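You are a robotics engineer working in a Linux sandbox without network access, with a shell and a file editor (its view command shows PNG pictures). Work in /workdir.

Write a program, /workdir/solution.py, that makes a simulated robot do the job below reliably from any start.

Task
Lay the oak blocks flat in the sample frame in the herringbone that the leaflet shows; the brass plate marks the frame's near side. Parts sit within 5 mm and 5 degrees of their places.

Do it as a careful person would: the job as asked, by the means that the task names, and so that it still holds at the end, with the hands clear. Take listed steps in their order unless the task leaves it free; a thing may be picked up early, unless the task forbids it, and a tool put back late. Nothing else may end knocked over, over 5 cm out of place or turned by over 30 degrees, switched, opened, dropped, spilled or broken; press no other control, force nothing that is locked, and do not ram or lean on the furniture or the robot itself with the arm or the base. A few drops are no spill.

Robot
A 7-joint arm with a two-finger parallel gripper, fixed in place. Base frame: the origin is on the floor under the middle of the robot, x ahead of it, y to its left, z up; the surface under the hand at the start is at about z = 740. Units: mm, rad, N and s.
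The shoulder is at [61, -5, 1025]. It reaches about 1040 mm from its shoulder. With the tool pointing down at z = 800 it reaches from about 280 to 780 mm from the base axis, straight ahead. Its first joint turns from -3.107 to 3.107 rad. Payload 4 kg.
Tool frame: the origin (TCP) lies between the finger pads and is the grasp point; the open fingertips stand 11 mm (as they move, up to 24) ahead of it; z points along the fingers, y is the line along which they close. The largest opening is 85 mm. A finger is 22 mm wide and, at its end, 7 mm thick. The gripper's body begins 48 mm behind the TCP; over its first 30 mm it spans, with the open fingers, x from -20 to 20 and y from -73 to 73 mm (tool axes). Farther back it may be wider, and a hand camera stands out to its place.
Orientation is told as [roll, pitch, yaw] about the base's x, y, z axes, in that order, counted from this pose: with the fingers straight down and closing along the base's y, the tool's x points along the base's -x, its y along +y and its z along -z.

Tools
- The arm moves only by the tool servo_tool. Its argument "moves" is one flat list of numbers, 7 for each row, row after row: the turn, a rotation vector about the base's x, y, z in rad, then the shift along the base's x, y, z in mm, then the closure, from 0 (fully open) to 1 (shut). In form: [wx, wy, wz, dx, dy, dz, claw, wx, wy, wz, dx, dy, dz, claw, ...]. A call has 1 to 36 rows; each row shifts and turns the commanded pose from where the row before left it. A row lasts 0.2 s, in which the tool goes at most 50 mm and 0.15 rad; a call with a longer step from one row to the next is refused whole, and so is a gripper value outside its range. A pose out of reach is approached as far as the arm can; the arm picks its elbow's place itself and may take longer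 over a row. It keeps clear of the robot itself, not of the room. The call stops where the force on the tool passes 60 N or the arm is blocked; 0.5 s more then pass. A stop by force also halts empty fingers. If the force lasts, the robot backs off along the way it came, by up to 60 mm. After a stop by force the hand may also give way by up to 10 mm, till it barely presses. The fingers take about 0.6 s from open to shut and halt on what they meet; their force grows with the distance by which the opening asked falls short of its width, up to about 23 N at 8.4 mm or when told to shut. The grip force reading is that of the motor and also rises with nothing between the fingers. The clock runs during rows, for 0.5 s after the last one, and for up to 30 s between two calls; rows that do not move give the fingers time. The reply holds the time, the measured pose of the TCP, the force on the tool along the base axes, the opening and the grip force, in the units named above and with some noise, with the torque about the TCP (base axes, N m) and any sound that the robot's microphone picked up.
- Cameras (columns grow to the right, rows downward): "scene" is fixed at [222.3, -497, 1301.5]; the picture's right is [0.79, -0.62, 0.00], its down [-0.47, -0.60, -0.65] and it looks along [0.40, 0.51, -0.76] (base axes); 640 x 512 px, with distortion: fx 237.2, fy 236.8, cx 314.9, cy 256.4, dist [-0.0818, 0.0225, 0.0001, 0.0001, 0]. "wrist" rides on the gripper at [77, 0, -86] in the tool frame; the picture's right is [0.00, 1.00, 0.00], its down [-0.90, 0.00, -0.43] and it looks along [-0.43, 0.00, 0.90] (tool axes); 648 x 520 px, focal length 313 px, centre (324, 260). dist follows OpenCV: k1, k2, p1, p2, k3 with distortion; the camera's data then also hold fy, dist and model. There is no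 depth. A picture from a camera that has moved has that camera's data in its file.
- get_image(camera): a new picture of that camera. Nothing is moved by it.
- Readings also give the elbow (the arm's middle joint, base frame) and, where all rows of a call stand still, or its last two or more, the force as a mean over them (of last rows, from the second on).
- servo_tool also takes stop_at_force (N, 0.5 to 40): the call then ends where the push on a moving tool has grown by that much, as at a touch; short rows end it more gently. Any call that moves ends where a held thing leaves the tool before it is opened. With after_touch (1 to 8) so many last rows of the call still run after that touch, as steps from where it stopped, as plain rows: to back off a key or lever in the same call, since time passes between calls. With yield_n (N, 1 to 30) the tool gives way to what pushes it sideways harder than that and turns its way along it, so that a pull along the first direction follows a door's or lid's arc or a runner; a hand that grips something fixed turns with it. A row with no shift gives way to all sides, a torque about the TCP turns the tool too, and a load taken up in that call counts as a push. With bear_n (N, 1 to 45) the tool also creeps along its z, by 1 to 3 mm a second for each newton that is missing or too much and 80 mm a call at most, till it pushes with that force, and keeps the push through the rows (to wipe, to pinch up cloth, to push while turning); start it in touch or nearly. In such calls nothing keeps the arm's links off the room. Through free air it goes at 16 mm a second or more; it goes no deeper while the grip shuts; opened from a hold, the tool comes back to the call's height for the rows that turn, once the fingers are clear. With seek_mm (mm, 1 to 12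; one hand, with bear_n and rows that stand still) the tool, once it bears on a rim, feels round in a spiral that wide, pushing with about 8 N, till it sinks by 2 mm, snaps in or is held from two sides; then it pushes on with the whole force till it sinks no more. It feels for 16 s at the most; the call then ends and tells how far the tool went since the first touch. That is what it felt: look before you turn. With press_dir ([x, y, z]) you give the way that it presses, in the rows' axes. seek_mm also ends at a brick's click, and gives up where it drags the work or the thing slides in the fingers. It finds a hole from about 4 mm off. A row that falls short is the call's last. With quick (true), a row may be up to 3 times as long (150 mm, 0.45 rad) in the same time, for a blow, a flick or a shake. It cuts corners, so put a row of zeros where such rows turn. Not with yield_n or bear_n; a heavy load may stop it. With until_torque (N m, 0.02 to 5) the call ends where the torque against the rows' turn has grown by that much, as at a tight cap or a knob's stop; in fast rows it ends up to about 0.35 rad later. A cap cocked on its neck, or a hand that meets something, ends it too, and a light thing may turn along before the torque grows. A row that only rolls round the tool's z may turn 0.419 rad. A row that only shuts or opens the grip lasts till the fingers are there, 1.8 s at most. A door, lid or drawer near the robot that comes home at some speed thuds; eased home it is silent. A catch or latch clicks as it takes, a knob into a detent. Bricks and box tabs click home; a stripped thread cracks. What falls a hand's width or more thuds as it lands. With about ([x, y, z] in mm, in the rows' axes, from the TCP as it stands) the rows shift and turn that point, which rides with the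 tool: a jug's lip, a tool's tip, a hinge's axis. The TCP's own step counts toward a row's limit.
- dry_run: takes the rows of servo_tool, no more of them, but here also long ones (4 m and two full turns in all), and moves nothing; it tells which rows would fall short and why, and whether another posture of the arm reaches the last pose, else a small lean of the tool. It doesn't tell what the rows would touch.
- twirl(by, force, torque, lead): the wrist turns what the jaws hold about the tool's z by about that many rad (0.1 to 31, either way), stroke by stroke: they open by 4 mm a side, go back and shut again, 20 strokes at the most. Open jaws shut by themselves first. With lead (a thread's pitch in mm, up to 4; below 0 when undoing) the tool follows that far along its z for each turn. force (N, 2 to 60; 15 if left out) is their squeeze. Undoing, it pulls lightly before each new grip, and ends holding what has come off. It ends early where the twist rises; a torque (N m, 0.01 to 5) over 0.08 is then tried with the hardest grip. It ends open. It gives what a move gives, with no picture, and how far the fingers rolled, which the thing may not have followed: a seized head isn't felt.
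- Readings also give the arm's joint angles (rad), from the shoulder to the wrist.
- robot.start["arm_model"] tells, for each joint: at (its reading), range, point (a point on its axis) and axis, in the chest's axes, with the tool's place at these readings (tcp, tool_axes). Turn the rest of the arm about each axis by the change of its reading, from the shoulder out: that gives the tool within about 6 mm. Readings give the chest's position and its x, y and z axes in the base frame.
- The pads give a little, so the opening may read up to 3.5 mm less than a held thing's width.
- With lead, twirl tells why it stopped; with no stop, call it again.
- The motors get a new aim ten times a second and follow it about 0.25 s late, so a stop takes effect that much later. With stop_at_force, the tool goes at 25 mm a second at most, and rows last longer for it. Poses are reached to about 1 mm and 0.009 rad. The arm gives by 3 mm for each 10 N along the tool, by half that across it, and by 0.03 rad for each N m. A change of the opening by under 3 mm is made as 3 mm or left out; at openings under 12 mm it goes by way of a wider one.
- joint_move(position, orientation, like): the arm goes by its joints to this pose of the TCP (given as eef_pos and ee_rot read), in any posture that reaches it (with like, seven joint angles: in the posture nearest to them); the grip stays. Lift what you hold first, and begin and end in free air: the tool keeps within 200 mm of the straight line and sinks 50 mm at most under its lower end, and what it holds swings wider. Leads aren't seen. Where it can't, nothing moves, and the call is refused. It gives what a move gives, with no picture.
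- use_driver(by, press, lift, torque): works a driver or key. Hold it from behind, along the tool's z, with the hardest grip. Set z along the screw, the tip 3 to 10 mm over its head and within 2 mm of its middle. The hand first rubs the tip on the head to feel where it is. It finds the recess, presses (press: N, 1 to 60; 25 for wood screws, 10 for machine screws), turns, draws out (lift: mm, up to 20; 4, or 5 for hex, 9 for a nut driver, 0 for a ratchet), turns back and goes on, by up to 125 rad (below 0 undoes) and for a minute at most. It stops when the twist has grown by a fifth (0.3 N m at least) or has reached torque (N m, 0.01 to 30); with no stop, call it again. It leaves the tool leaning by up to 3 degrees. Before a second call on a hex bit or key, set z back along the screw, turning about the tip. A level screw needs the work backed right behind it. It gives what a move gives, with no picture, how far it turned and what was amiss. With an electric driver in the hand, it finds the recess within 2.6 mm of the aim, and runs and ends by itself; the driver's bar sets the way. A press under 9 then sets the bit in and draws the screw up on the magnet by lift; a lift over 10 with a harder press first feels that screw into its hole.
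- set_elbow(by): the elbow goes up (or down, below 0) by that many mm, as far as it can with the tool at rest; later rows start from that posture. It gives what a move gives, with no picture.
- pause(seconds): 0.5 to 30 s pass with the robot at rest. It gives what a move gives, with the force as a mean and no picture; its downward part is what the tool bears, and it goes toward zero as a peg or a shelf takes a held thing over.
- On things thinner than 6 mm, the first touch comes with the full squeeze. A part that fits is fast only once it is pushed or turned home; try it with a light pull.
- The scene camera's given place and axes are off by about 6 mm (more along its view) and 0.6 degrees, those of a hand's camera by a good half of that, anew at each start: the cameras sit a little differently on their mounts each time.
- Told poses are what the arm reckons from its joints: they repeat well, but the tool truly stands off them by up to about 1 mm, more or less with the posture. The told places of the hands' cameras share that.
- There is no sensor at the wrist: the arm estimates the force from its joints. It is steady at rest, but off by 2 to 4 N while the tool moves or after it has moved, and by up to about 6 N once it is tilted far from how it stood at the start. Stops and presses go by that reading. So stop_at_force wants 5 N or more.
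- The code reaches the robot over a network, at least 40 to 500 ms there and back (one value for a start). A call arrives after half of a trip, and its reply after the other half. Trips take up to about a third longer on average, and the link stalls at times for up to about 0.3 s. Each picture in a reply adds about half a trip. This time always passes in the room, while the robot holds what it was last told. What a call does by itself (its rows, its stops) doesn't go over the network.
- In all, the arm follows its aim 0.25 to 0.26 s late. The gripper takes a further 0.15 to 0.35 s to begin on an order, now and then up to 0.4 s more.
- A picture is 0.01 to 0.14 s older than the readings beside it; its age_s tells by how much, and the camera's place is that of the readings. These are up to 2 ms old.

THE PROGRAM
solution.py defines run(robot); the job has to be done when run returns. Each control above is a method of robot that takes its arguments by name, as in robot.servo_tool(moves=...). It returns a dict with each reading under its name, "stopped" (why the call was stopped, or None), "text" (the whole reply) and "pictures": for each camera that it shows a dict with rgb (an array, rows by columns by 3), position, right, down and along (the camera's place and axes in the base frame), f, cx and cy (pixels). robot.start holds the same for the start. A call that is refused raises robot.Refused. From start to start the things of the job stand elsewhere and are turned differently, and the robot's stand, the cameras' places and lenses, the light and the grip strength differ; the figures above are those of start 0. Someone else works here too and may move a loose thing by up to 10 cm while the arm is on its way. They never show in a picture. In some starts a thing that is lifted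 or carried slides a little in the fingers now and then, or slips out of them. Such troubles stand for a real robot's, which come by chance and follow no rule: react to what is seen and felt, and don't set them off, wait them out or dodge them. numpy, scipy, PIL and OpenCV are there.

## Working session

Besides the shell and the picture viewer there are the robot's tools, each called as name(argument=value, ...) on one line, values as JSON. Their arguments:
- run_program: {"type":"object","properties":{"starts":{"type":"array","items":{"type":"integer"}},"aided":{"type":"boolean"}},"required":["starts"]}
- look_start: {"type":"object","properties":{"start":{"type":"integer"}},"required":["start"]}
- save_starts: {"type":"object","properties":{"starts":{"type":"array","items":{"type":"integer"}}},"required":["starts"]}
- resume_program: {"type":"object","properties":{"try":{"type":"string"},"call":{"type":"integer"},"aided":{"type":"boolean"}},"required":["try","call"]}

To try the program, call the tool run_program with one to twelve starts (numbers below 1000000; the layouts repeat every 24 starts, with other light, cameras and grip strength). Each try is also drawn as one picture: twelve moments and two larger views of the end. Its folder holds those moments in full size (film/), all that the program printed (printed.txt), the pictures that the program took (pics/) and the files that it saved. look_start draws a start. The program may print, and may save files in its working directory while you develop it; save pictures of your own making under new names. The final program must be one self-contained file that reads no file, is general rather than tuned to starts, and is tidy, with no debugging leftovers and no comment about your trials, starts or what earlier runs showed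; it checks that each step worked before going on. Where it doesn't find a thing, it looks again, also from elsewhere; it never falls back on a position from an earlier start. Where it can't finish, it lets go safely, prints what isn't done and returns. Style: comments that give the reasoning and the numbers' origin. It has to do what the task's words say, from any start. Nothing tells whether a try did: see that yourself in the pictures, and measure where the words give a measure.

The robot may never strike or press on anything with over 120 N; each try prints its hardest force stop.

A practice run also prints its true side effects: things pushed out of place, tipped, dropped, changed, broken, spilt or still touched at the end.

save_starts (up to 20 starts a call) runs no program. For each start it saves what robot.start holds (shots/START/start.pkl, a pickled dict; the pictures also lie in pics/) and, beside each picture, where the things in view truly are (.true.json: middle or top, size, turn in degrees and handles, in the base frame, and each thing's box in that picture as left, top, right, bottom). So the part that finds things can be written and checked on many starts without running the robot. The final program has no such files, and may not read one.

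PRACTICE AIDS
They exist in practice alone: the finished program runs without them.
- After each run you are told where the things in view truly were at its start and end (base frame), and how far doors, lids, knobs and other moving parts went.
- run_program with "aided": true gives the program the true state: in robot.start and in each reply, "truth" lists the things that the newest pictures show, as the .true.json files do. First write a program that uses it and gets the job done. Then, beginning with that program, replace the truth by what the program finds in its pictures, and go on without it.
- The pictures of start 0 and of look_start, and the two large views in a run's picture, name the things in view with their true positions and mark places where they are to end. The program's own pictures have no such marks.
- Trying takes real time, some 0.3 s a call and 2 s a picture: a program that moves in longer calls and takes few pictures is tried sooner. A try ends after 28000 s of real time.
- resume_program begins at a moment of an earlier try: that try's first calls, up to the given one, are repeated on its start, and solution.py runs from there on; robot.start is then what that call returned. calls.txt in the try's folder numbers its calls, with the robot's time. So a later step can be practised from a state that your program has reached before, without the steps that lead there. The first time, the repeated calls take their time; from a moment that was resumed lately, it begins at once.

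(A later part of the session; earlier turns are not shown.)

```bash
cd /workdir && cat parts/p3b.py parts/p4.py
```

```text
class Bench:
    """Where the frame, the leaflet and the blocks were last seen."""

    def __init__(self):
        self.rig = Rig()
        self.rng = np.random.default_rng(0)
        self.frame = self.leaflet = self.outline = None
        self.frame_lost = False
        self.blocks = []
        self.last_seen = []     # places of lost blocks, not yet searched

    def things(self, but=None):
        fixed = frame_parts(self.frame) + [self.leaflet] * (self.leaflet is not None)
        return fixed + [block for block in self.blocks if block is not but]

    @property
    def missing(self):
        return Counter(map(kind_of, PATTERN)) - Counter(block.kind for block in self.blocks)

    @property
    def laid(self):
        """The block in each filled slot; the job's 5 mm and 5 degrees, less a margin."""
        return {slot: block for slot, block in itertools.product(PATTERN, self.blocks)
                if self.is_near(block, slot, 4.2, np.radians(4)) and self.is_flat(block)}

    @property
    def unsettled(self):
        """Whether a missing block has yet to be looked for where it was lost."""
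        return bool(self.missing and self.last_seen)

    def in_the_way(self, block):
        """Whether a loose block lies over the frame's well or on top of another."""
        return ((np.abs(self.frame.local(skin(block))[:, :2]) < WELL + 8).all(1).any()
                or any(block.centre[2] > other.centre[2] + 5 and other.distance(skin(block)).min() < 4
                       for other in self.blocks))

    def misfit(self, block, slot):
        """The level shift and the turn that would bring the block to the slot."""
        place = self.frame @ slot_pose(slot)
        period = np.pi / 2 if slot.columns == slot.rows else np.pi
        return (place.centre - block.centre) * (1, 1, 0), wrap(place.yaw - block.yaw, period)

    def is_near(self, block, slot, distance, angle):
        if block.kind != kind_of(slot):
            return False
        shift, spin = self.misfit(block, slot)
        return length(shift) < distance and abs(spin) < angle

    def stake_out(self):
        """Note the outline of all things: inside it there is bench for certain."""
        points = np.vstack([thing.corners[:, :2] for thing in self.things()] +
                           ([] if self.outline is None else [self.outline[:, 0]]))
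        self.outline = cv2.convexHull(points.astype(np.float32))

    def inside(self, point):
        """How far a point lies inside that outline."""
        return cv2.pointPolygonTest(self.outline, (float(point[0]), float(point[1])), True)

    def move_frame(self, pose):
        """What lies in the frame goes with it."""
        change = pose @ self.frame.inverse()
        for block in self.blocks:
            if (np.abs(self.frame.local(block.centre)[:2]) < WELL).all():
                block.put(change @ block)
        self.frame.put(pose)

    def measure_frame(self, views):
        """Fit the frame anew; tells whether the views bear out that it is there."""
        trial, others = self.frame.at(self.frame), self.blocks
        parts = [trial, brass_plate(trial)]
        fit(views, parts, others, (1, 1, 0, 0, 0, 0.003), (3, 2, 1.2, 1.2))
        support = edge_support(views, parts, others)
        LOG('   frame', trial.centre - self.frame.centre, round(np.degrees(trial.yaw - self.frame.yaw), 2), round(support, 2))  #DEV
        self.frame_lost = support < 0.55
        if not self.frame_lost:
            self.move_frame(trial)
        return not self.frame_lost

    def ground(self, point):
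        return float(height_under(point, frame_parts(self.frame)[:1], self.rig.bench))

    def is_flat(self, block):
        """Whether it lies on a broad face, right on the bench or the frame's floor."""
        rise = block.corners[:, 2].max() - THICK - self.ground(block.centre)
        return rise < 3.5 and block.tilt < 0.12

    def level(self, block):
        block.axes = turn(UP * block.yaw)
        block.centre[2] = self.ground(block.centre) + THICK / 2

    def measure(self, block, views, reach=5, least=0.6, flat=False):
        """Fit the block anew; tells whether the views bear out that it is there.

        `least` is the share of its edges that has to show; `flat` rules out a tilt.
        """
        others, trial = self.things(but=block), block.at(block)
        reaches = [r for r in (8, 5, 3, 2, 1.2, 1.2) if r <= reach]
        if self.is_flat(trial):
            fit(views, [trial], others, (reach, reach, 0, 0, 0, 0.1), reaches)
        # Depth is told only from near, or by views from different sides.
        if not flat and (len(views) > 1 or length(views[0].eye.centre - block.centre) < 230):
            fit(views, [trial], others, (3, 3, 3, 0.1, 0.1, 0.1), reaches)
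        # A neighbour's edge can feign a slight tilt, so a tilt has to fit better.
        if trial.tilt < 0.25:
            lying = trial.at(trial)
            self.level(lying)
            fit(views, [lying], others, (3, 3, 0, 0, 0, 0.1), reaches[-4:])
            if self.is_flat(trial) or (edge_support(views, [lying], others)
                                       > edge_support(views, [trial], others)):
                trial = lying
        _, filled, spilt = colour_support(views, trial, others)
        edges = edge_support(views, [trial], others)
        LOG('   measure', name_of(block.kind), trial.centre, round(np.degrees(trial.yaw), 1), round(np.degrees(trial.tilt), 1), np.array([filled, spilt, edges]), round(min(length(view.eye.centre - block.centre) for view in views)))  #DEV
        # Colour that spills over is no fault while a block of that shade is
        # missing, which may lie close by. Sharp edges make up for a sheen.
        absent = sum(count for (shade, _), count in self.missing.items() if shade == block.shade)
        most = 0.35 if absent > (block not in self.blocks) else 0.08
        if edges < least or filled + 2 * edges < 2.15 or spilt > most:
            return False
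        block.put(trial)
        return True

    def review(self, views, but=None):
        """Forget the blocks that should show in the views and do not."""
        for block in [block for block in self.blocks if block is not but]:
            sight, filled, spilt = colour_support(views, block, self.things())
            if sight > 0.7 and (filled < 0.6 or spilt > 0.15) and not self.measure(block, views, 8):
                self.forget(block)

    def forget(self, block):
        LOG('   forget', name_of(block.kind), block.centre)  #DEV
        self.blocks.remove(block)
        self.last_seen.append(np.r_[block.centre[:2], self.rig.bench + THICK])

    def identify(self, views, shade, seeds, tumbled):
        """Note the block near the seed points, if there is one; tells whether."""
        seeing = [view for view in views if view.clear[view.index(view.project(seeds))].mean() > 0.8]
        seeing = sorted(seeing, key=lambda view: length(seeds.mean(0) - view.eye.centre))[:3]
        if not seeing:
            return False
        known = self.things()
        # A random search seldom hits a hole as tight as a slot: try those first.
        for slot in PATTERN:
            block = Box(np.zeros(3), np.eye(3), kind_of(slot)[1], shade).at(self.frame @ slot_pose(slot))
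            if (slot.shade == shade and block.kind in self.missing and block.distance(seeds).min() < 5
                    and gap_to(block.centre, known) > 5 and colour_support(seeing, block, known)[1] > 0.8
                    and self.measure(block, seeing, 3, least=0.75)):
                break
        else:
            evidence = [Evidence(view, shade, known) for view in seeing]
            block = search_block(evidence, shade, seeds, known, self.rig.bench, self.rng, tumbled)
            if not self.measure(block, seeing, least=0.7, flat=not tumbled):
                return False
        self.blocks.append(block)
        return True

    def discover(self, views, tumbled):
        """Find the missing blocks by their colour; gives the spots that remain unclear."""
        unclear = []
        for shade in ("smoked", "pale"):
            while any(kind[0] == shade for kind in self.missing):
                fresh = [seeds for seeds in leads(views, shade, self.things(), self.rig.bench)
                         if all(length(seeds.mean(0) - spot) > 10 for spot in unclear)
                         and length(seeds.mean(0) - SHOULDER) < 1100
                         and (not tumbled or self.inside(seeds.mean(0)) > -120)]
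                if not fresh:
                    break
                seeds = min(fresh, key=lambda seeds: length(seeds.mean(0) - self.frame.centre))
                if not self.identify(views, shade, seeds, tumbled):
                    unclear.append(seeds.mean(0))
        if not self.missing:
            self.last_seen.clear()
        return unclear

    def update(self, views):
        """Take in views from near. A fallen block may hide others, so it comes first."""
        self.discover(views, tumbled=True)
        missing = self.missing
        self.review(views)
        if self.missing != missing:
            self.discover(views, tumbled=True)


# ------------------------------------------------------------------ the arm

SHOULDER = np.array([60.0, 0.0, 1025.0])
WRIST = 309.5       # from the TCP up to the wrist's centre, by the arm's model
UPPER_ARM, FOREARM = 421.0, 314.0
STRETCH = 724.0     # shoulder to wrist with the elbow still a little bent
FOLD = 280.0        # the same with the elbow nearly at its stop
BEND = 1.95         # of the wrist's 2.04
TWIST = 2.7         # of the last joint's 3.1; the elbow's swing takes the rest
OPEN = 85.0


def tip_ahead(opening):
    """How far the fingertips stand ahead of the TCP; they swing on links."""
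    return np.interp(opening, (0, 20, 39, 50, 60, 85), (24, 24, 22.6, 21, 19.1, 11))


def gripper_parts(opening):
    """Boxes round the fingertips, pads, links and palm, in the hand's axes."""
    tip, gap = -tip_ahead(opening), opening / 2
    fingers = [(11, (gap, gap + 7), (tip, tip + 14)),
               (11, (gap, gap + 13), (tip + 14, tip + 38)),
               (19, (gap - 1, gap + 32), (tip + 38, tip + 55)),
               (20, (min(gap - 1, 19), 73), (tip + 50, 78))]
    spans = [((-x, x), np.multiply(y, side), z) for x, y, z in fingers for side in (-1, 1)]
    spans += [((-20, 20), (-45, 45), (48, 78)), ((-38, 38), (-42, 42), (70, 150))]
    return [Box(np.mean(span, 1), np.eye(3), np.ptp(span, axis=1), "hand") for span in spans]


def tip_corners(opening):
    return np.vstack([part.corners for part in gripper_parts(opening)[:2]])


@functools.lru_cache(maxsize=None)
def hand_points(opening):
    """Points all over the hand, and the berth that each should be given."""
    camera = Box([-70, 0, 125], np.eye(3), (72, 70, 96), "hand")
    wrist = Box([0, 0, 250], np.eye(3), (90, 90, 200), "hand")
    points = np.vstack([np.vstack([part.corners, part.world(edge_points(part.size, 12)[0])])
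                        for part in gripper_parts(opening) + [camera, wrist]])
    return points, np.interp(points[:, 2], (-15, 70), (0, 10))


def bearing(point):
    return np.arctan2(*(point - SHOULDER)[1::-1])


def outward(point):
    """The axis about which a hand leans to point away from the shoulder."""
    return unit(np.cross(point - SHOULDER, UP))


def lean_and_twist(hand):
    """The hand's lean as a rotation vector, and about what its last joint reads."""
    lean = swing(UP, hand.axes[:, 2])
    upright = Pose(hand.centre, turn(-lean) @ hand.axes)
    return lean, wrap(upright.yaw - bearing(hand.world(UP * WRIST)) + np.pi)


def hand_at(centre, lean, twist):
    wrist = centre + turn(lean) @ UP * WRIST
    return Pose(centre, turn(lean) @ turn(UP * (twist + bearing(wrist) - np.pi)))


def stretch(hand):
    return length(hand.world(UP * WRIST) - SHOULDER)


def cramped(hand):
    """Whether elbow or wrist would have to bend too far, with the elbow up."""
    wrist, span = hand.world(UP * WRIST), stretch(hand)
    cosine = (span ** 2 + FOREARM ** 2 - UPPER_ARM ** 2) / (2 * span * FOREARM)
    forearm = turn(-outward(wrist) * np.arccos(np.clip(cosine, -1, 1))) @ unit(wrist - SHOULDER)
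    return span < FOLD or -forearm @ hand.axes[:, 2] < np.cos(BEND)


def reachable(hand):
    return stretch(hand) < STRETCH and not cramped(hand) and abs(lean_and_twist(hand)[1]) < TWIST


def within_reach(hand):
    """The hand, leaned about its fingertips no more than the arm needs."""
    hand, pivot = hand.shifted(0), hand.world(-UP * tip_ahead(CELL))
    for _ in range(200):
        if stretch(hand) < STRETCH and not cramped(hand):
            break
        hand.move(0, outward(pivot) * (0.004 if stretch(hand) > FOLD else -0.004), pivot)
    return hand


def trajectory(stations, roll, step):
    """Poses through the stations, `step` mm and 0.14 rad apart at most.

    Blending the twist, from the last joint's reading `roll` on, turns the hand
    the way round that stays inside that joint's range.
    """
    poses = [stations[0]]
    lean, twist = lean_and_twist(stations[0])
    start = np.r_[stations[0].centre, lean, roll + wrap(twist - roll)]
    for station in stations[1:]:
        end = np.hstack([station.centre, *lean_and_twist(station)])
        for count in itertools.count(int(length((end - start)[:3]) / step) + 1):
            leg = [hand_at(v[:3], v[3:6], v[6]) for v in np.linspace(start, end, count + 1)]
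            if all(length(turn_of(b.axes @ a.axes.T)) < 0.14 for a, b in zip(leg, leg[1:])):
                break
        poses, start = poses + leg[1:], end
    return poses


class Arm:
    """Moves the hand and keeps its readings."""

    def __init__(self, robot):
        self.robot = robot
        self.opening = OPEN
        self.correction = self.slack = Pose(np.zeros(3), np.eye(3))
        self.read(robot.start)
        self.from_camera = Camera(self.picture("wrist")).told.inverse() @ self.reading

    def read(self, reply):
        self.reading = Pose(reply["eef_pos"], Rotation.from_euler("xyz", reply["ee_rot"]).as_matrix())
        self.width = reply["width"]
        self.roll = reply["joint angles"][6]
        self.reply = reply  #DEV

    @property
    def pose(self):
        return self.reading @ self.correction

    def picture(self, camera):
        self.count = getattr(self, 'count', 0) + 1  #DEV
        return self.robot.get_image(camera=camera)["pictures"][camera]

    def look(self):
        """A picture of the hand camera, with the hand's pose and opening.

        The camera's told place and the TCP's differ by up to a millimetre. All
        is measured by the camera, so the readings are brought into line with it.
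        """
        picture = self.picture("wrist")
        self.correction = self.reading.inverse() @ Camera(picture).told @ self.from_camera
        RECORD(self, picture)  #DEV
        return picture, self.pose, self.width

    def move(self, *stations, opening=None, step=45.0, touch=None):
        """Go through the stations; tells whether the hand got there unhindered.

        With `touch` it goes slowly and stops at a push of that many newtons.
        """
        self.opening = self.opening if opening is None else min(opening, OPEN)
        poses = trajectory([self.pose @ self.slack, *stations], self.roll, step)
        # Rows at rest let the arm catch up; after a long way that takes a second.
        poses += poses[-1:] * (5 if len(poses) > 8 and not touch else 1)
        rows = [[*turn_of(b.axes @ a.axes.T), *(b.centre - a.centre), 1 - self.opening / OPEN]
                for a, b in zip(poses, poses[1:])]
        guard = {"stop_at_force": touch} if touch else {}
        for first in range(0, len(rows), 36):
            moves = np.round(rows[first:first + 36], 5).ravel().tolist()
            reply = self.robot.servo_tool(moves=moves, **guard)
            self.read(reply)
            LOG('      mv', reply['time'], len(rows), self.pose.centre, 'err', self.pose.centre - poses[-1].centre, 1000 * turn_of(self.pose.axes @ poses[-1].axes.T), 'F', reply['contact_force'], 'w', self.width, 'q7', self.roll, (reply['stopped'] or '')[:45])  #DEV
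            if reply["stopped"]:
                break
        miss = self.pose.inverse() @ poses[-1]
        # A miss of a millimetre is mostly play in the joints, with the arm's
        # aim where it was sent. After a stop or a wider miss the aim is off too.
        share = 0 if reply["stopped"] or length(miss.centre) > 1.2 else 0.6
        self.slack = Pose(miss.centre * share, turn(turn_of(miss.axes) * share))
        return not reply["stopped"] and length(miss.centre) < 10
```

```bash
cd /workdir && cat parts/p5.py
```

```text
# ----------------------------------------------------------------- planning

SHALLOW = 6.5    # grip depth for laying: laid blocks stand 8 mm above the brass
DEEP = 15.0      # grip depth for just moving a block
HOVER = 40.0     # from this far back the camera sees past the fingers
MOST_LEAN = 0.8  # beyond it the palm would meet the bench before the fingers

Grasp = namedtuple("Grasp", "cost hand width opening")


def skin(block):
    return block.world(np.vstack([SIGNS * block.half, edge_points(block.size, 8)[0]]))


def gap_to(points, things):
    """Each point's distance from the nearest of the things."""
    return np.min([thing.distance(points) for thing in things], 0)


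def obstacles(bench, but):
    """All that stands on the bench, with the leaflet's prop behind its board."""
    things = bench.things(but)
    if bench.leaflet:
        things.append(bench.leaflet.part([0, 0, -60], (*LEAFLET_SIZE[:2], 120), "paper"))
    return things


def room(bench, hand, opening, but=None):
    """How near the hand comes to anything, beyond its berth."""
    points, berth = hand_points(round(opening))
    points = hand.world(points)
    gaps = np.minimum(gap_to(points, obstacles(bench, but)), points[:, 2] - bench.rig.bench)
    return (gaps - berth).min()


def backed(hand, distance=HOVER):
    return hand.shifted(hand.axes[:, 2] * distance)


def grip_depth(hand, block):
    """How far below the block's top the fingertips reach."""
    side = np.sign(hand.axes[:, 2] @ block.axes[:, 2])
    return THICK / 2 - (side * block.local(hand.world(tip_corners(CELL)))[:, 2]).min()


def fit_for_laying(hand, block):
    return abs(hand.axes[:, 2] @ block.axes[:, 2]) > np.cos(0.25) and grip_depth(hand, block) < 10


def grasps(bench, block):
    """All ways to take the block across a narrow side, each with its cost."""
    leans = np.outer((1, -1), (0.05, 0.1, 0.15, 0.25, 0.35, 0.45, 0.55, 0.65, 0.75))
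    for k, side in itertools.product(range(3), (1, -1)):
        along, upright = sorted({0, 1, 2} - {k}, key=lambda j: abs(block.axes[2, j]))
        if block.size[k] > CELL or abs(block.axes[2, k]) > np.sin(MOST_LEAN):
            continue
        y, z = side * block.axes[:, k], block.axes[:, upright] * np.sign(block.axes[2, upright])
        top = Pose(block.centre + z * block.half[upright], np.column_stack([np.cross(y, z), y, z]))
        spare = max(block.half[along] - 11, 0)
        for lean, share in itertools.product([0, *leans.ravel()], (0, -0.4, 0.4, -1, 1)):
            # A hand that leans more holds too little of the top edge; it grips
            # deep instead, and the block is set down again somewhere handier.
            direct = abs(lean) < 0.2 and abs(share * spare) < 25 and upright == 2
            depth = (SHALLOW + 5 * abs(lean) if direct else DEEP) - 11 * abs(np.sin(lean))
            hand = backed(top @ Pose([share * spare, 0, -depth], turn([0, lean, 0])),
                          tip_ahead(block.size[k]))
            # Boards stand round the bench, so the camera should face inward.
            outside = max(0, -bench.inside(hand.world([-106, 0, 77])))
            cost = (150 * (not direct) + 150 * abs(lean) + 4 * abs(share * spare)
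                    + 0.3 * outside + 5 * abs(lean_and_twist(hand)[1]))
            for play, risk in ((16, 0), (7, 30)):
                yield Grasp(cost + risk, hand, block.size[k], block.size[k] + play)


def best_grasp(bench, block, failed, like=None):
    """The cheapest grasp with room, unlike the failed ones and near `like`."""
    def cost(grasp):
        repeats = sum(length(grasp.hand.world(SIGNS * 30) - hand.world(SIGNS * 30)).max() < 10
                      for hand in failed)
        change = length(turn_of(grasp.hand.axes @ like.axes.T)) if like else 0
        return grasp.cost + 150 * repeats + 20 * change

    for grasp in sorted(grasps(bench, block), key=cost):
        hand = grasp.hand
        if cost(grasp) > 500:
            break
        if (hand.tilt < MOST_LEAN and reachable(hand)
                and room(bench, hand, grasp.opening, block) > 0.8
                and room(bench, hand, grasp.width, block) > 0.3):
            return grasp
    return None


def route(bench, start, goal, roll, held=None):
    """Stations from one pose to another: up, across clear of everything, down.

    A held block travels low, and over the laid work no farther than it must.
    """
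    cargo = start.local(skin(held)) if held else np.zeros((0, 3))
    tops = [thing.corners[:, 2].max() for thing in bench.things(held) if thing.shade != "paper"]
    level = max(*tops, bench.rig.bench + FLOOR + THICK) + (9 if held else 30)
    lowest = np.vstack([cargo, hand_points(round(CELL))[0]])

    def raised(hand):
        return within_reach(hand.shifted(UP * max(0, level - hand.world(lowest)[:, 2].min())))

    def cost(stations):
        total, poses = 0.0, trajectory(stations, roll, 25)
        for before, hand in zip(poses, poses[1:]):
            over = held is not None and bench.frame.distance(hand.centre - UP * 60) < 30
            total += length(hand.centre - before.centre) * (4 if over else 1)
            total += 100 * max(0, 5 - room(bench, hand, CELL, held)) + 20 * max(0, FOLD - stretch(hand))
            if held:
                total += 100 * max(0, 4 - gap_to(hand.world(cargo), obstacles(bench, held)).min())
        return total

    first, last = raised(start), raised(goal)
    ways = [[first, last]]
    poses = trajectory(ways[0], roll, 25)
    middle = poses[len(poses) // 2]
    for size, angle in itertools.product((80, 180), np.arange(8) * np.pi / 4):
        centre = middle.centre + turn(UP * angle) @ (size, 0, 0)
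        if bench.inside(centre) > 30:
            ways.append([first, raised(hand_at(centre, *lean_and_twist(middle))), last])
    return min(ways, key=cost) + [goal]


def viewpoint(bench, spot, twist, distance):
    """A hand pose over the bench, as upright as may be, that shows the spot well."""
    spot = spot + unit(bench.frame.centre - spot) * max(0, 20 - bench.inside(spot))
    for lean in sorted(np.arange(-0.4, 1.0, 0.05), key=abs):
        tilt = outward(spot) * lean
        hand = hand_at(spot + turn(tilt) @ UP * distance, tilt, twist)
        hand = hand.shifted(hand.axes[:, 0] * 20)
        if reachable(hand) and room(bench, hand, OPEN) > 25:
            return hand
    return None


def parking(bench, hand, block):
    """A hand pose that sets the held block down flat on a free, handy spot.

    One that is held on edge is tipped as far as the hand can lean. That is
    well past its balance at 27 degrees, so it lies down when it is let go.
    """
    grip, options = hand.inverse() @ block, []
    for side, yaw in itertools.product((1, -1), np.arange(-3, 5) * np.pi / 4):
        normal = side * grip.axes[:, 2]
        if normal[2] > -0.3:
            tip = swing(normal, UP)
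            axes = turn(UP * (hand.yaw + yaw)) @ turn(unit(tip) * min(length(tip), MOST_LEAN))
            options.append((40 * abs(yaw), axes))
    spots = grid(np.arange(0, 800, 20), np.arange(-700, 701, 20), [bench.rig.bench + THICK / 2])
    spots = spots[(np.abs(length((spots - SHOULDER)[:, :2]) - 515) < 175)
                  & np.array([bench.inside(spot) > 30 for spot in spots])]
    things = obstacles(bench, block)
    spots = spots[gap_to(spots, things) > 35]
    choices = sorted(itertools.product(options, spots),
                     key=lambda choice: choice[0][0] + length(choice[1] - block.centre))
    for free, ((_, axes), spot) in itertools.product((35, 15), choices):
        placed = block.at(Pose(spot, axes @ grip.axes))
        placed.centre[2] += bench.rig.bench - placed.corners[:, 2].min()
        goal = placed @ grip.inverse()
        if (reachable(goal) and gap_to(skin(placed), things).min() > free
                and room(bench, goal, CELL + 10, block) > 0):
            return goal
    return None


def fingertip(bench, point, block):
    """A pose of the shut hand that touches the point and nothing else."""
    for lean, twist in itertools.product(sorted(np.arange(-0.3, MOST_LEAN, 0.05), key=abs),
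                                         (np.pi / 2, -np.pi / 2, 0, 0.8, -0.8)):
        tilt = outward(point) * lean
        hand = hand_at(point + turn(tilt) @ UP * tip_ahead(0), tilt, twist)
        # The tips' end is 22 x 14 mm; a leaning hand touches with its low edge.
        tips = hand.world(tip_corners(0))
        hand = hand.shifted(point - tips[tips[:, 2] < tips[:, 2].min() + 0.3].mean(0))
        if (reachable(hand) and reachable(hand.shifted(UP * 15))
                and room(bench, hand.shifted(UP * 2), 0, block) > 0.5):
            return hand
    return None


def pusher(bench, block, way):
    """A pose of the shut hand behind the block, flat on to `way`, and the gap between."""
    extent = (block.half / np.maximum(np.abs(way @ block.axes), 1e-6)).min()
    top = height_under(block.centre - way * (extent - 8), [block], bench.rig.bench)
    for gap, side in itertools.product((5, 2.5, 10), (1, -1)):
        # The back of a fingertip lies 7 mm from the middle of the shut hand.
        x, y, _ = block.centre - way * (extent + gap + 7)
        hand = within_reach(Pose([x, y, top - SHALLOW + 1 + tip_ahead(0)],
                                 np.column_stack([np.cross(way, UP) * side, way * side, UP])))
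        if reachable(hand) and room(bench, hand, 0) > 0.8:
            return hand, gap
    return None, 0


def way_out(bench, block):
    """A shift that slides a block that cannot be gripped to where it can."""
    things, points = obstacles(bench, block), skin(block) + UP * 4
    tightest = min(gap_to(points, things).min(), 4) - 1
    ways, free = [turn(UP * angle)[:, 0] for angle in block.yaw + np.arange(24) * np.pi / 12], []
    for distance in range(15, 226, 15):
        ways = [way for way in ways if gap_to(points + way * distance, things).min() > tightest
                and bench.inside(block.centre + way * distance) > min(bench.inside(block.centre), 20)]
        for shift in (way * distance for way in ways):
            moved = block.at(block.shifted(shift))
            # Some 25 mm inside the upright hand's reach, as a slid block lags.
            far = max(0, length((moved.centre - SHOULDER)[:2]) - (STRETCH - 25))
            free.append((far - 0.1 * distance, shift))
            if not far and gap_to(skin(moved) + UP * 15, things).min() > 12:
                return shift
    return min(free, key=lambda pair: pair[0])[1] if free else None


def way_in(bench, slot, block, margin):
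    """Where a block should pass its neighbours' tops, pass the rim, and lie.

    The neighbours stand 9 mm above the rim. Between the two heights the block
    can keep well away from them, even over the rim, and then move in to at
    least `margin` from the walls, easing a neighbour aside if need be.
    """
    frame, pose = bench.frame, slot_pose(slot)
    middle, half = pose.centre[:2], np.abs(pose.axes @ block.half)[:2]
    low, high = np.full(2, -10.0), np.full(2, 10.0)
    for other in bench.laid.values():
        corners = frame.local(other.corners)[:, :2] - middle
        ahead, behind = corners.min(0) - half, -half - corners.max(0)
        k = np.maximum(ahead, behind).argmax()
        if ahead[k] > behind[k]:
            high[k] = min(high[k], ahead[k])
        else:
            low[k] = max(low[k], -behind[k])
    berth = np.minimum((high - low) / 2, 2.7)
    entry = np.clip(slot.offset, low + berth, high - berth)
    first, last = half - WELL - middle, WELL - half - middle
    closing = np.minimum(high, last) - np.maximum(low, first) < 7
    margin = np.where(closing, margin, 2.5)
    passage = np.clip(slot.offset, first + margin, last - margin)
    LOG('   seat', np.maximum(low, first), np.minimum(high, last), 'entry', entry, 'passage', passage)  #DEV
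    return [frame @ pose.shifted([*offset, 0]) for offset in (entry, passage, slot.offset)]
```

```bash
cd /workdir && cat parts/p6.py
```

```text
# ------------------------------------------------------------------ the job

TOUCH = 7.0     # the arm's force estimate wanders by up to 4 N while it moves
PATIENCE = 12   # tries at one slot or block before the rest is done without it


class Mishap(Exception):
    """A step's check has failed; the next step is chosen from what is seen."""


class Job:
    def __init__(self, robot):
        self.arm, self.bench = Arm(robot), Bench()
        self.held = None        # the block in the fingers
        self.grip = None        # its pose in the hand's axes
        self.failed = []        # hand poses at which gripping has failed
        self.tries = Counter()  # how often each remedy has been used
        JOB[:] = [self]  #DEV

    # -- moving

    def move(self, *stations, **manner):
        """As the arm's move, keeping track of a held block."""
        arrived = self.arm.move(*stations, **manner)
        if self.held:
            self.held.put(self.arm.pose @ self.grip)
            if self.arm.width < self.held.size[np.abs(self.grip.axes[1]).argmax()] - 5:
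                self.lose(self.held, "has slipped out of the fingers")
        return arrived

    def travel(self, goal, opening=None):
        stations = [goal]
        if self.bench.frame:
            stations = route(self.bench, self.arm.pose, goal, self.arm.roll, self.held)
        if not self.move(*stations, opening=0 if self.held else opening,
                         step=30 if self.held else 45):
            raise Mishap("the hand was held up on its way")

    def feel_to(self, goal, step=3.0):
        """Go down gently till there or a touch; gives the depth that was left.

        The force estimate can jump in free air too. So a stop counts only if
        the hand then fails to follow a push of 3 mm, which makes 10 N at most.
        """
        while not self.move(goal, step=step, touch=TOUCH):
            start = self.arm.pose
            way = goal.centre - start.centre
            if length(way) < 1.5:
                break
            self.move(start.shifted(unit(way) * min(length(way), 3)))
            if (self.arm.pose.centre - start.centre) @ unit(way) < 1.5:
                break
        return goal.local(self.arm.pose.centre)[2]

    def withdraw(self):
        """Let go, by 3 mm a side so as to stir nothing, and back away."""
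        self.held = None
        if self.arm.opening == 0 and self.arm.width > 10:
            self.move(opening=self.arm.width + 6)
        self.move(within_reach(backed(self.arm.pose, 15)), step=8)
        self.move(within_reach(backed(self.arm.pose, HOVER - 15)), opening=70)

    def lose(self, block, how):
        self.bench.forget(block)
        self.withdraw()
        raise Mishap(f"a {name_of(block.kind)} {how}")

    # -- looking

    def look(self):
        return View(self.bench.rig, *self.arm.look())

    def check(self, block, reach=5):
        """Measure the block from where the hand is."""
        view = self.look()
        if not self.bench.measure(block, [view], reach):
            self.lose(block, "does not show where it should be")
        self.bench.review([view])
        return view

    def check_frame(self, views):
        if not self.bench.measure_frame(views):
            raise Mishap("the frame does not show where it was")

    def inspect(self, spot, distance=130):
        """Views of one spot from three sides."""
        views = []
        for twist in np.copysign(1.9, self.arm.roll) * np.array([1, 0, -1]):
            hand = viewpoint(self.bench, spot, twist, distance)
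            if hand:
                self.travel(hand, OPEN)
                views.append(self.look())
        return views

    def survey(self):
        """Views that span the bench; each new survey takes them from elsewhere."""
        bench, side = self.bench, -np.copysign(1, self.arm.roll)
        ahead = (540, 450, 600)[self.tries["survey"] % 3]
        self.tries["survey"] += 1
        sights, scenes = [], []
        for way, out in ((side, 1), (side, 0.4), (side, 0), (-side, 0), (-side, 0.4), (-side, 1)):
            axes = turn(UP * way * np.pi / 2) @ turn([0, -0.3 * out, 0])
            self.travel(Pose([ahead, way * out * 200, bench.rig.bench + 340], axes), OPEN)
            sights.append(self.arm.look())
            # From one end of its sweep or the other the arm leaves the leaflet in sight.
            if out == 1 and not bench.leaflet:
                scenes.append(Camera(self.arm.picture("scene")))
        bench.rig.balance([picture for picture, _, _ in sights])
        views = [View(bench.rig, *sight) for sight in sights]
        if scenes:
            bench.leaflet = find_leaflet(scenes, views, bench.rig.bench, bench.rng)
        return views

    def find_frame(self):
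        """Find the frame afresh, from above and then from near; gives the views."""
        bench, views = self.bench, self.survey()
        frame = find_frame(views, [bench.leaflet] if bench.leaflet else [], bench.rig.bench, bench.rng)
        if not frame:
            raise Mishap("the frame is not in sight")
        if bench.frame:
            bench.move_frame(frame)
        bench.frame = frame
        bench.stake_out()
        views += self.inspect(frame.centre, 115)
        calibrate(bench.rig, views, frame, [])
        self.check_frame(views[-1:])
        return views

    def set_up(self):
        """Find everything, and tie the camera to the fingertips by a touch."""
        bench, views = self.bench, self.take_stock()
        rise = self.touch(bench.frame.centre)
        self.withdraw()
        self.check_frame([self.look()])
        bench.rig.bench += rise
        for thing in [bench.frame, *bench.blocks]:
            thing.centre[2] += rise
        calibrate(bench.rig, views, bench.frame, [b for b in bench.blocks if bench.is_flat(b)])
        LOG('setup', bench.rig.bench, bench.rig.mount.centre, bench.frame.centre, np.degrees(bench.frame.yaw), bench.leaflet and bench.leaflet.centre, bench.missing)  #DEV

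    def search(self):
        """Look from near where a block was lost; it may lie any way up."""
        bench = self.bench
        LOG('search', bench.missing, bench.last_seen)  #DEV
        spot = bench.last_seen.pop()
        views = self.inspect(spot)
        if bench.frame.distance(spot) < 20:
            self.check_frame(views)
        bench.update(views)
        # On top of laid blocks of its own shade it shows by its edges alone.
        if bench.frame.distance(spot) < 0:
            for shade in sorted({shade for shade, _ in bench.missing}):
                bench.identify(views, shade, spot + grid(*[(-30, 0, 30)] * 2, [0]), tumbled=True)

    def take_stock(self):
        """Find the frame and all loose blocks afresh."""
        bench = self.bench
        LOG('stock', bench.missing)  #DEV
        views = self.find_frame()
        bench.blocks = list(bench.laid.values())
        bench.review(views)
        bench.last_seen += sorted(bench.discover(views, tumbled=False), key=bench.inside)[-4:]
        bench.stake_out()
        return views

    def confirm(self):
        """Measure all that lies in the frame once more, from three sides."""
        bench, laid = self.bench, self.bench.laid
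        LOG('confirm')  #DEV
        views = self.inspect(bench.frame.centre)
        self.check_frame(views)
        for block in laid.values():
            if not bench.measure(block, views, 2):
                bench.forget(block)
        for slot, block in laid.items(): LOG('  end', bench.frame.local(block.centre) - slot_pose(slot).centre)  #DEV
        return bench.laid == laid

    # -- handling

    def touch(self, spot, block=None):
        """Set the shut fingers on what lies at the spot; gives how much higher it was felt."""
        top = height_under(spot, [block] if block else self.bench.things(), self.bench.rig.bench)
        hand = fingertip(self.bench, np.r_[spot[:2], top], block)
        if not hand:
            raise Mishap("there is no room for the fingertips")
        self.travel(hand.shifted(UP * 15), 0)
        if self.feel_to(hand.shifted(-UP * 15), step=1.5) < 2:
            raise Mishap("the fingertips have met nothing")
        return self.arm.pose.centre[2] - hand.centre[2]

    def follow_up(self, block):
        """Back off from a block that was slid or pushed, and see where it has got to."""
        bench = self.bench
        self.withdraw()
        views = self.inspect(block.centre)
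        if bench.in_the_way(block):
            self.check_frame(views)
        if not views or not bench.measure(block, views, 8, least=0.75):
            bench.forget(block)
        bench.update(views)

    def slide(self, block, shift):
        """Draw a block along by its top; the touch's last push stays on for that."""
        LOG('slide', name_of(block.kind), block.centre, shift)  #DEV
        if abs(self.touch(block.centre, block)) < 8:
            self.move(within_reach(self.arm.pose.shifted(shift)), step=5)
            block.centre += shift
        self.follow_up(block)

    def ease(self, block, slot):
        """Push a block that has missed its slot toward it, and press it down."""
        bench = self.bench
        self.tries["ease", slot] += 1
        shift = bench.misfit(block, slot)[0] + bench.frame.axes[:, :2] @ slot.offset
        hangs = not bench.is_flat(block)
        if hangs:
            # Its high side rests on something, and has to come 2 mm clear of that.
            shift += 2 * unit(block.axes[:, 2] * np.sign(block.axes[2, 2]) * (1, 1, 0))
        LOG('ease', name_of(block.kind), block.centre, shift)  #DEV
        for axis in sorted(bench.frame.axes.T[:2], key=lambda axis: -abs(axis @ shift)):
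            way, distance = axis * np.sign(axis @ shift), abs(axis @ shift)
            hand, gap = pusher(bench, block, way) if distance > 0.7 else (None, 0)
            if hand:
                self.travel(hand.shifted(UP * 15), 0)
                if self.feel_to(hand) < 2:
                    self.move(hand.shifted(way * (gap + distance)), step=2, touch=TOUCH)
                    block.centre += way * max(0, (self.arm.pose.centre - hand.centre) @ way - gap)
                    self.move(self.arm.pose.shifted(-way * 2.5))
        if hangs:
            self.touch(block.centre, block)
            self.move(self.arm.pose.shifted(-UP * THICK), step=2, touch=2 * TOUCH)
            felt = self.arm.pose.world(tip_corners(0))[:, 2].min()
            if felt < bench.ground(block.centre) + THICK + 1.5:
                bench.level(block)
        self.follow_up(block)

    def take(self, block, grasp):
        LOG('take', name_of(block.kind), block.centre, 'cost', round(grasp.cost), 'tilt', round(grasp.hand.tilt, 2))  #DEV
        bench, missing = self.bench, self.bench.missing
        self.failed.append(grasp.hand)
        self.travel(within_reach(backed(grasp.hand)), grasp.width + 25)
        self.failed.pop()
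        view = self.check(block)
        if block.size[0] < CELL and block.tilt < MOST_LEAN:
            turn_to_grain(view, block)
        grasp = best_grasp(bench, block, self.failed, like=grasp.hand)
        if not grasp or bench.missing != missing:
            raise Mishap("things lie otherwise than before")
        if length(turn_of(grasp.hand.axes @ self.arm.pose.axes.T)) > 0.3:
            self.travel(within_reach(backed(grasp.hand)))
        self.move(within_reach(backed(grasp.hand, 22)), opening=grasp.opening, step=10)
        self.failed.append(grasp.hand)
        if self.feel_to(grasp.hand) > 2.5:
            self.lose(block, "could not be got between the fingers")
        self.move(opening=0)
        # Still lying at a known height, the block is measured best just now.
        if abs(self.arm.width - grasp.width) > 4 or not bench.measure(block, [self.look()], 3):
            self.lose(block, "is not in the fingers as meant")
        self.failed.pop()
        self.held, self.grip = block, self.arm.pose.inverse() @ block
        LOG('   grip', self.grip.centre, np.degrees(self.grip.tilt).round(1), np.degrees(wrap(self.grip.yaw, np.pi / 2)).round(1))  #DEV

    def measure_held(self, view):
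        """The pads hold it sideways; it can only sink or nod between them."""
        block, hand = self.held, self.arm.pose
        block.put(hand @ self.grip)
        wide = block.at(block)
        fit([view], [block], [], (0.2, 0.2, 1.5, 0.005, 0.03, 0.005), (3, 3, 2, 1.2, 1.2), hand.axes)
        support = edge_support([view], [block], [])
        # Over a neighbour of its own shade a third of its edges may not show.
        if support < 0.55:
            fit([view], [wide], [], (4, 0.5, 3, 0.02, 0.15, 0.02), (8, 5, 5, 3, 2, 1.2), hand.axes)
            LOG('   WIDE', support, hand.local(wide.centre), wide.tilt, edge_support([view], [wide], []))  #DEV
            if edge_support([view], [wide], []) < 0.75:
                return False
            block.put(wide)
        self.grip = hand.inverse() @ block
        LOG('   held', self.grip.centre, np.degrees(self.grip.tilt).round(1), np.degrees(wrap(self.grip.yaw, np.pi / 2)).round(1), round(support, 2))  #DEV
        return True

    def lay(self, slot):
        LOG('lay', slot)  #DEV
        bench, block = self.bench, self.held

        def holding(place, height, flip):
            return within_reach((place @ flip).shifted(UP * height) @ self.grip.inverse())

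        def effort(flip):
            hand = holding(bench.frame @ slot_pose(slot), THICK, flip)
            twist = lean_and_twist(hand)[1]
            return (abs(twist - self.arm.roll) + 100 * max(0, abs(twist) - TWIST + 0.1)
                    + 10 * max(0, -room(bench, hand, CELL, block)))

        upright = np.sign(self.grip.axes[2, 2])
        flip = min((Pose(np.zeros(3), np.diag([end, end * upright, upright])) for end in (1, -1)),
                   key=effort)
        self.travel(holding(bench.frame @ slot_pose(slot), THICK + 9, flip))
        self.tries["lay"] += 1
        view, laid = self.look(), bench.laid
        self.check_frame([view])
        if not self.measure_held(view):
            raise Mishap("the block does not show clearly in the fingers")
        bench.review([view], but=block)
        if bench.laid != laid:
            raise Mishap("a laid block is out of place")
        entry, passage, final = way_in(bench, slot, block, 0.9 + 0.4 * self.tries["lay"])
        # Where a finger stands over a neighbour, it stops 1 mm short of it. By
        # then the block is two thirds in, and it slides down the rest.
        tips = holding(final, 0, flip).world(np.vstack([tip_corners(CELL), tip_corners(CELL + 6)]))
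        short = (height_under(tips, bench.things(block), bench.rig.bench) - tips[:, 2]).max() + 1
        rim = FRAME_SIZE[2] - FLOOR
        stages = [(entry, rim + 3), (passage, rim + 2), (passage, max(short, 0.6))]
        if slot.step == PATTERN[0].step:
            stages[-1:] = (passage, max(short, 2)), (final, max(short, 0.6))
        # Each stage starts from the measured pose, and so mends the last one's error.
        self.move(holding(entry, THICK + 3, flip), step=4)
        for place, height in stages:
            if self.feel_to(holding(place, height, flip)) > 2:
                self.move(holding(place, THICK + 9, flip), step=5)
                raise Mishap("the block has met something on its way in")
        self.tries["lay"] = 0
        self.withdraw()
        block.put(place @ flip)
        bench.level(block)
        self.check(block, 2)
        LOG('   laid', bench.frame.local(block.centre) - slot_pose(slot).centre, np.degrees(wrap(block.yaw - bench.frame.yaw, np.pi / 2)).round(1))  #DEV

    def park(self):
        """Set the held block down on the bench, to take it again better."""
        block = self.held
        hand = parking(self.bench, self.arm.pose, block)
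        LOG('park', hand and hand.centre)  #DEV
        if not hand:
            raise Mishap("there is no free spot on the bench")
        goal = hand @ self.grip
        self.travel(within_reach(hand.shifted(UP * 25)))
        self.measure_held(self.look())
        self.feel_to(within_reach(goal @ self.grip.inverse()))
        self.withdraw()
        self.check(block)

    # -- deciding

    def fetch(self, blocks):
        """Take the handiest of the blocks, or slide one to where it can be taken."""
        choices = [(best_grasp(self.bench, block, self.failed), block) for block in blocks]
        choices = [(grasp, block) for grasp, block in choices if grasp]
        if choices:
            grasp, block = min(choices, key=lambda choice: choice[0].cost
                               + 0.1 * length(choice[1].centre - self.bench.frame.centre))
            self.tries["lay"] = 0
            self.take(block, grasp)
            return
        block = min(blocks, key=lambda block: length(block.centre - SHOULDER))
        shift = way_out(self.bench, block)
        if shift is None:
            raise Mishap(f"a {name_of(block.kind)} can be neither gripped nor slid")
        self.slide(block, shift)

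    def put_right(self, block):
        """Take up a block that is in the way or, if it offers no hold, ease it into its slot."""
        bench = self.bench
        slots = [slot for slot in PATTERN if slot not in bench.laid and self.tries["ease", slot] < 5
                 and bench.is_near(block, slot, 1.5 * CELL, 0.4) and block.tilt < 0.5]
        if slots and (self.tries[block] % 3 == 0 or not best_grasp(bench, block, self.failed)):
            self.ease(block, slots[0])
        else:
            self.fetch([block])

    def crooked(self, limit):
        """The slots whose block has a corner more than `limit` mm from where it was meant."""
        slots = []
        for slot, block in self.bench.laid.items():
            shift, spin = self.bench.misfit(block, slot)
            shift += self.bench.frame.axes[:, :2] @ slot.offset
            if length(shift) + abs(spin) * block.half[0] > limit and self.tries["ease", slot] < 2:
                slots.append(slot)
        return slots

    def step(self):
        """Do what is most needed now; tells whether all that can be done is done."""
        bench, tries = self.bench, self.tries
        laid = bench.laid
        loose = [block for block in bench.blocks if block not in laid.values()]
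        empty = [slot for slot in PATTERN if slot not in laid and tries[slot] <= PATIENCE
                 and any(block.kind == kind_of(slot) for block in loose)]
        strays = [block for block in loose if block is not self.held
                  and bench.in_the_way(block) and tries[block] <= PATIENCE]
        # Laid blocks are held to a finer measure once the next one would not go in.
        crooked = self.crooked(3.5 if tries["lay"] < 3 else 1.5)
        if self.held:
            if (empty and self.held.kind == kind_of(empty[0]) and tries["lay"] < 3
                    and fit_for_laying(self.arm.pose, self.held)
                    and not (strays or bench.unsettled or bench.frame_lost)):
                self.lay(empty[0])
            else:
                self.park()
        elif bench.unsettled and not bench.frame_lost:
            self.search()
        elif bench.frame_lost or (bench.missing and tries["stock", len(laid)] < 2 and tries["survey"] < 8):
            tries["stock", len(laid)] += 1
            self.take_stock()
        elif strays:
            highest = max(strays, key=lambda block: block.centre[2])
            tries[highest] += 1
            self.put_right(highest)
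        elif empty and crooked:
            self.ease(laid[crooked[0]], crooked[0])
        elif empty:
            tries[empty[0]] += 1
            self.fetch([block for block in loose if block.kind == kind_of(empty[0])])
        else:
            return self.confirm()
        return False

    def work(self):
        ready = False
        # Two steps lay a block; the rest of the 120 are for putting things right.
        for _ in range(120):
            try:
                if not ready:
                    self.set_up()
                    ready = True
                elif self.step():
                    return
            except (Mishap, self.arm.robot.Refused) as mishap:
                print(f"Looking again: {mishap}.")
                LOG('MISHAP', mishap)  #DEV
                if self.tries["survey"] >= (10 if ready else 4):
                    return

    def finish(self):
        """End with empty fingers, well above the bench, and tell what is left."""
        try:
            if self.held:
                self.park()
        except (Mishap, self.arm.robot.Refused):
            if self.held:
                self.arm.move(within_reach(self.arm.pose.shifted(-UP * 150)), step=3, touch=TOUCH)
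                self.withdraw()
        rise = self.bench.rig.bench + 200 - self.arm.pose.centre[2]
        self.arm.move(within_reach(self.arm.pose.shifted(UP * max(rise, 0))))
        laid = self.bench.laid if self.bench.frame else {}
        for slot in PATTERN:
            if slot not in laid:
                print(f"Not done: the {name_of(kind_of(slot))} of step {slot.step} "
                      f"at column {slot.column + 1}, row {slot.row + 1}.")
        print(f"{len(laid)} of {len(PATTERN)} blocks lie in their places.")


def run(robot):
    globals()['print'] = lambda *a, **k: __import__('builtins').print(*a, **k) if k or 'lie in' in a[0] else None  #DEV
    job = Job(robot)
    try:
        job.work()
    finally:
        job.finish()
```

```bash
cd /workdir && cat dev.py harness.py && grep -n -E "^slide|^take|MISHAP|^park|^ease|^stock" runs/020_start8/log.txt | head -70
```

```text
import json,pickle,glob,numpy as np,cv2
from PIL import Image
from mont import mont
def load(f):
    d=json.load(open(f[:-4]+'.json'))
    d={k:(np.array(v) if isinstance(v,list) else v) for k,v in d.items()}
    d['rgb']=np.array(Image.open(f).convert('RGB'));return d
def start(s): return pickle.load(open(f'shots/{s}/start.pkl','rb'))
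def truth(s):
    th={}
    for c in('scene','wrist'):
        for t in json.load(open(f'shots/{s%24}/pics/000_{c}.true.json'))['things']: th[(t['name'],tuple(t['centre']))]=t
    return list(th.values())
def proj(d,P):
    q=(np.asarray(P,float)-d['position'])@np.array([d['right'],d['down'],d['along']]).T
    x=q[...,:2]/q[...,2:]
    if 'dist' in d:
        r=(x**2).sum(-1,keepdims=True);x=x*(1+d['dist'][0]*r+d['dist'][1]*r*r)
    return x*[d['f'],d.get('fy',d['f'])]+[d['cx'],d['cy']]
def rect(d,o,ex,ey,xs,ys):
    X,Y=np.meshgrid(xs,ys);uv=proj(d,np.array(o)+X[...,None]*ex+Y[...,None]*ey).astype('f')
    return cv2.remap(d['rgb'],uv[...,0],uv[...,1],cv2.INTER_CUBIC)
import types,sys,time
np.set_printoptions(precision=2,suppress=True,linewidth=200)
def build():
    src=''.join(open(f).read() for f in sorted(glob.glob('parts/p*.py')))
    open('sol_dev.py','w').write(src)
    import importlib,sol_dev;return sol_dev
def hand_of(S,r): return S.Pose(r['eef_pos'],S.Rotation.from_euler('xyz',r['ee_rot']).as_matrix())
def tbox(S,t):
    if 'frame' in t['name']: return S.Box([*t['centre'][:2],754.5],S.turn(S.UP*np.radians(t['yaw'])),S.FRAME_SIZE,'frame')
    n=t['name'].split();return S.Box(t['centre'],S.turn(S.UP*np.radians(t['yaw'])),S.block_size({'square':1,'short':2,'long':3}[n[0]]),n[1])
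def draw(S,v,boxes,others=None,k=1,mask=True):
    im=(255*(v.rgb/255).clip(0,1)**.8).astype('u1')
    if mask:
        c,_=cv2.findContours(v.clear.astype('u1'),cv2.RETR_LIST,cv2.CHAIN_APPROX_SIMPLE);cv2.drawContours(im,c,-1,(0,0,255),1)
    im=cv2.resize(im,None,fx=k,fy=k,interpolation=cv2.INTER_CUBIC)
    for b in boxes:
        _,px,_,_=S.visible_edges(v,b,boxes if others is None else others)
        for p in px: cv2.circle(im,tuple(((p+.5)*k-.5).round().astype(int).tolist()),1,(0,255,0),-1)
    return im
import os
def build():
    os.system('cat parts/p1.py parts/p2.py parts/p3.py parts/p3b.py parts/p4.py parts/p5.py parts/p6.py > sol_dev.py')
    import sol_dev;sol_dev.LOG=print;return sol_dev
class Run:
    def __init__(s,S,name):
        s.dir=sorted(glob.glob(f'runs/{name}*'))[-1];s.S=S
        s.D=pickle.load(open(s.dir+'/data.pkl','rb'));s.F=sorted(glob.glob(s.dir+'/pics/*_wrist.png'),key=lambda f:int(os.path.basename(f).split('_')[0]))[2:]
    def bench(s,i):
        S=s.S;d=s.D[i];W=S.Bench();B=lambda p:p and S.Box(*p)
        W.frame=B(d['frame']);W.leaflet=B(d['leaflet']);W.blocks=[B(p) for p in d['blocks']];W.outline=d['outline']
        W.rig.mount=S.Pose(*d['mount'][:2]);W.rig.gains=d['gains'];W.rig.bench=d['bench'];return W
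    def view(s,i,W):
        d=s.D[i];p=dict(d['pic']);p['rgb']=np.array(Image.open(s.F[i]).convert('RGB'))
        return s.S.View(W.rig,p,s.S.Pose(*d['hand'][:2]),d['width'])
    def show(s,idx,after=0,out='pics/a.png',cols=2,scale=1):
        ims=[]
        for i in idx:
            W=s.bench(min(i+after,len(s.D)-1));ims.append(draw(s.S,s.view(i,W),W.blocks+[W.frame,s.S.brass_plate(W.frame)],W.blocks,mask=False)[:440])
        mont(ims,out,cols,scale=scale)
def zoom(S,v,b,others,reach=2,k=4,pad=25):
    P,px,n,w=S.visible_edges(v,b,others);e=S.find_edges(v,b,others,reach)
    c=v.project(b.corners);x0,y0=np.maximum(c.min(0)-pad,0).astype(int);x1,y1=(c.max(0)+pad).astype(int)
    im=(255*(v.rgb/255).clip(0,1)**.7).astype('u1')[y0:y1,x0:x1];im=cv2.resize(im,None,fx=k,fy=k,interpolation=cv2.INTER_CUBIC)
    T=lambda p:tuple(((p-(x0,y0)+.5)*k-.5).round().astype(int).tolist())
    for p,q,m,ww,w0 in zip(px,n,e.misses,e.weights,w):
        cv2.circle(im,T(p),1,(0,255,0),-1)
        if ww>.2*w0: cv2.circle(im,T(p+q*m),2,(255,0,0),1)
    return im

_run = run
def run(robot):
    if 'truth' in robot.start:
        rng = np.random.default_rng(int(robot.start['pictures']['wrist']['rgb'].sum()))
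        lay, state = Job.lay, Counter()
        def bad_lay(self, slot):
            i = PATTERN.index(slot); state[i] += 1
            if state[i] == 1 and i == SHIFT_AT:
                a = rng.uniform(0, 6.3); d = turn(UP * a) @ (rng.uniform(30, 80), 0, 0)
                LOG('SABOTAGE frame', d); self.bench.move_frame(self.bench.frame.shifted(d))
            elif state[i] == 1 and i in DROP_AT:
                s = rng.choice([4, 10, 35]); d = np.r_[rng.uniform(-s, s, 2), 29]; a = rng.uniform(-1, 1) * s / 80
                p = self.bench.frame @ slot_pose(slot) @ Pose(d, turn(UP * a))
                up = np.sign(self.grip.axes[2, 2])
                hs = [p @ Pose(np.zeros(3), np.diag([e, e * up, up])) @ self.grip.inverse() for e in (1, -1)]
                LOG('SABOTAGE drop', i, d, a)
                self.travel(within_reach(min(hs, key=lambda h: abs(lean_and_twist(h)[1]))))
                self.arm.move(opening=50); self.lose(self.held, 'DROPPED')
            lay(self, slot)
        Job.lay = bad_lay
        SHIFT_AT = rng.integers(0, 11); DROP_AT = rng.choice(np.arange(2, 11), 6, replace=False)
    _run(robot)
1:stock Counter({('pale', (119.0, 39.0, 20.0)): 3, ('smoked', (79.0, 39.0, 20.0)): 2, ('smoked', (39.0, 39.0, 20.0)): 2, ('smoked', (119.0, 39.0, 20.0)): 2, ('pale', (79.0, 39.0, 20.0)): 1, ('pale', (39.0, 39.0, 20.0)): 1})
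60:take short smoked block [742.9  319.06 750.53] cost 79 tilt 0.15
87:take square smoked block [ 654.29 -155.73  750.53] cost 3 tilt 0.0
114:take long pale block [565.91 212.36 750.53] cost 2 tilt 0.0
129:MISHAP the frame does not show where it was
130:park [ 499.37 -100.32  776.99]
140:stock Counter()
192:take long pale block [ 548.52 -285.56  750.53] cost 4 tilt 0.0
219:take long smoked block [405.75 238.   750.53] cost 5 tilt 0.0
235:MISHAP a long smoked block DROPPED
245:take long smoked block [403.94   8.9  772.15] cost 7 tilt 0.08
272:take long smoked block [747.02 -42.46 750.53] cost 7 tilt 0.0
288:MISHAP a long smoked block DROPPED
298:take long pale block [541.62 407.22 750.53] cost 7 tilt 0.0
314:MISHAP a long pale block DROPPED
326:ease long pale block [522.74  12.71 768.53] [ 0.89 -6.12  0.  ]
341:take short smoked block [ 785.2  -321.15  750.53] cost 198 tilt 0.25
351:park [ 675.46 -277.09  769.94]
361:take short smoked block [ 680.35 -280.7   750.53] cost 1 tilt 0.0
377:MISHAP a short smoked block DROPPED
388:take short smoked block [452.76  61.6  788.33] cost 8 tilt 0.01
414:slide long pale block [ 501.42 -100.07  750.53] [15.   -0.15  0.  ]
428:slide long pale block [515.43 -99.59 750.53] [15.   -0.11  0.  ]
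442:slide long pale block [ 530.44 -100.11  750.53] [15.  -0.1  0. ]
456:slide long pale block [545.64 -99.94 750.53] [15.   -0.09  0.  ]
470:slide long pale block [ 560.63 -100.38  750.53] [15.  -0.1  0. ]
484:slide long pale block [ 575.93 -100.77  750.53] [15.  -0.1  0. ]
498:slide long pale block [ 590.37 -101.14  750.53] [15.   -0.08  0.  ]
512:take long pale block [ 604.6  -101.66  750.53] cost 345 tilt 0.0
522:park [ 648.9  -140.2   768.41]
532:take long pale block [ 599.78 -139.39  750.53] cost 1 tilt 0.0
558:take square smoked block [ 481.81 -426.38  750.53] cost 6 tilt 0.0
584:take short pale block [ 664.47 -402.51  750.53] cost 18 tilt 0.05
600:MISHAP a short pale block DROPPED
611:take short pale block [573.27  65.86 788.25] cost 2 tilt 0.01
637:take square pale block [731.81 160.   750.53] cost 1 tilt 0.0
644:MISHAP a square pale block does not show where it should be
654:take square pale block [789.19 170.8  750.53] cost 16 tilt 0.1
```

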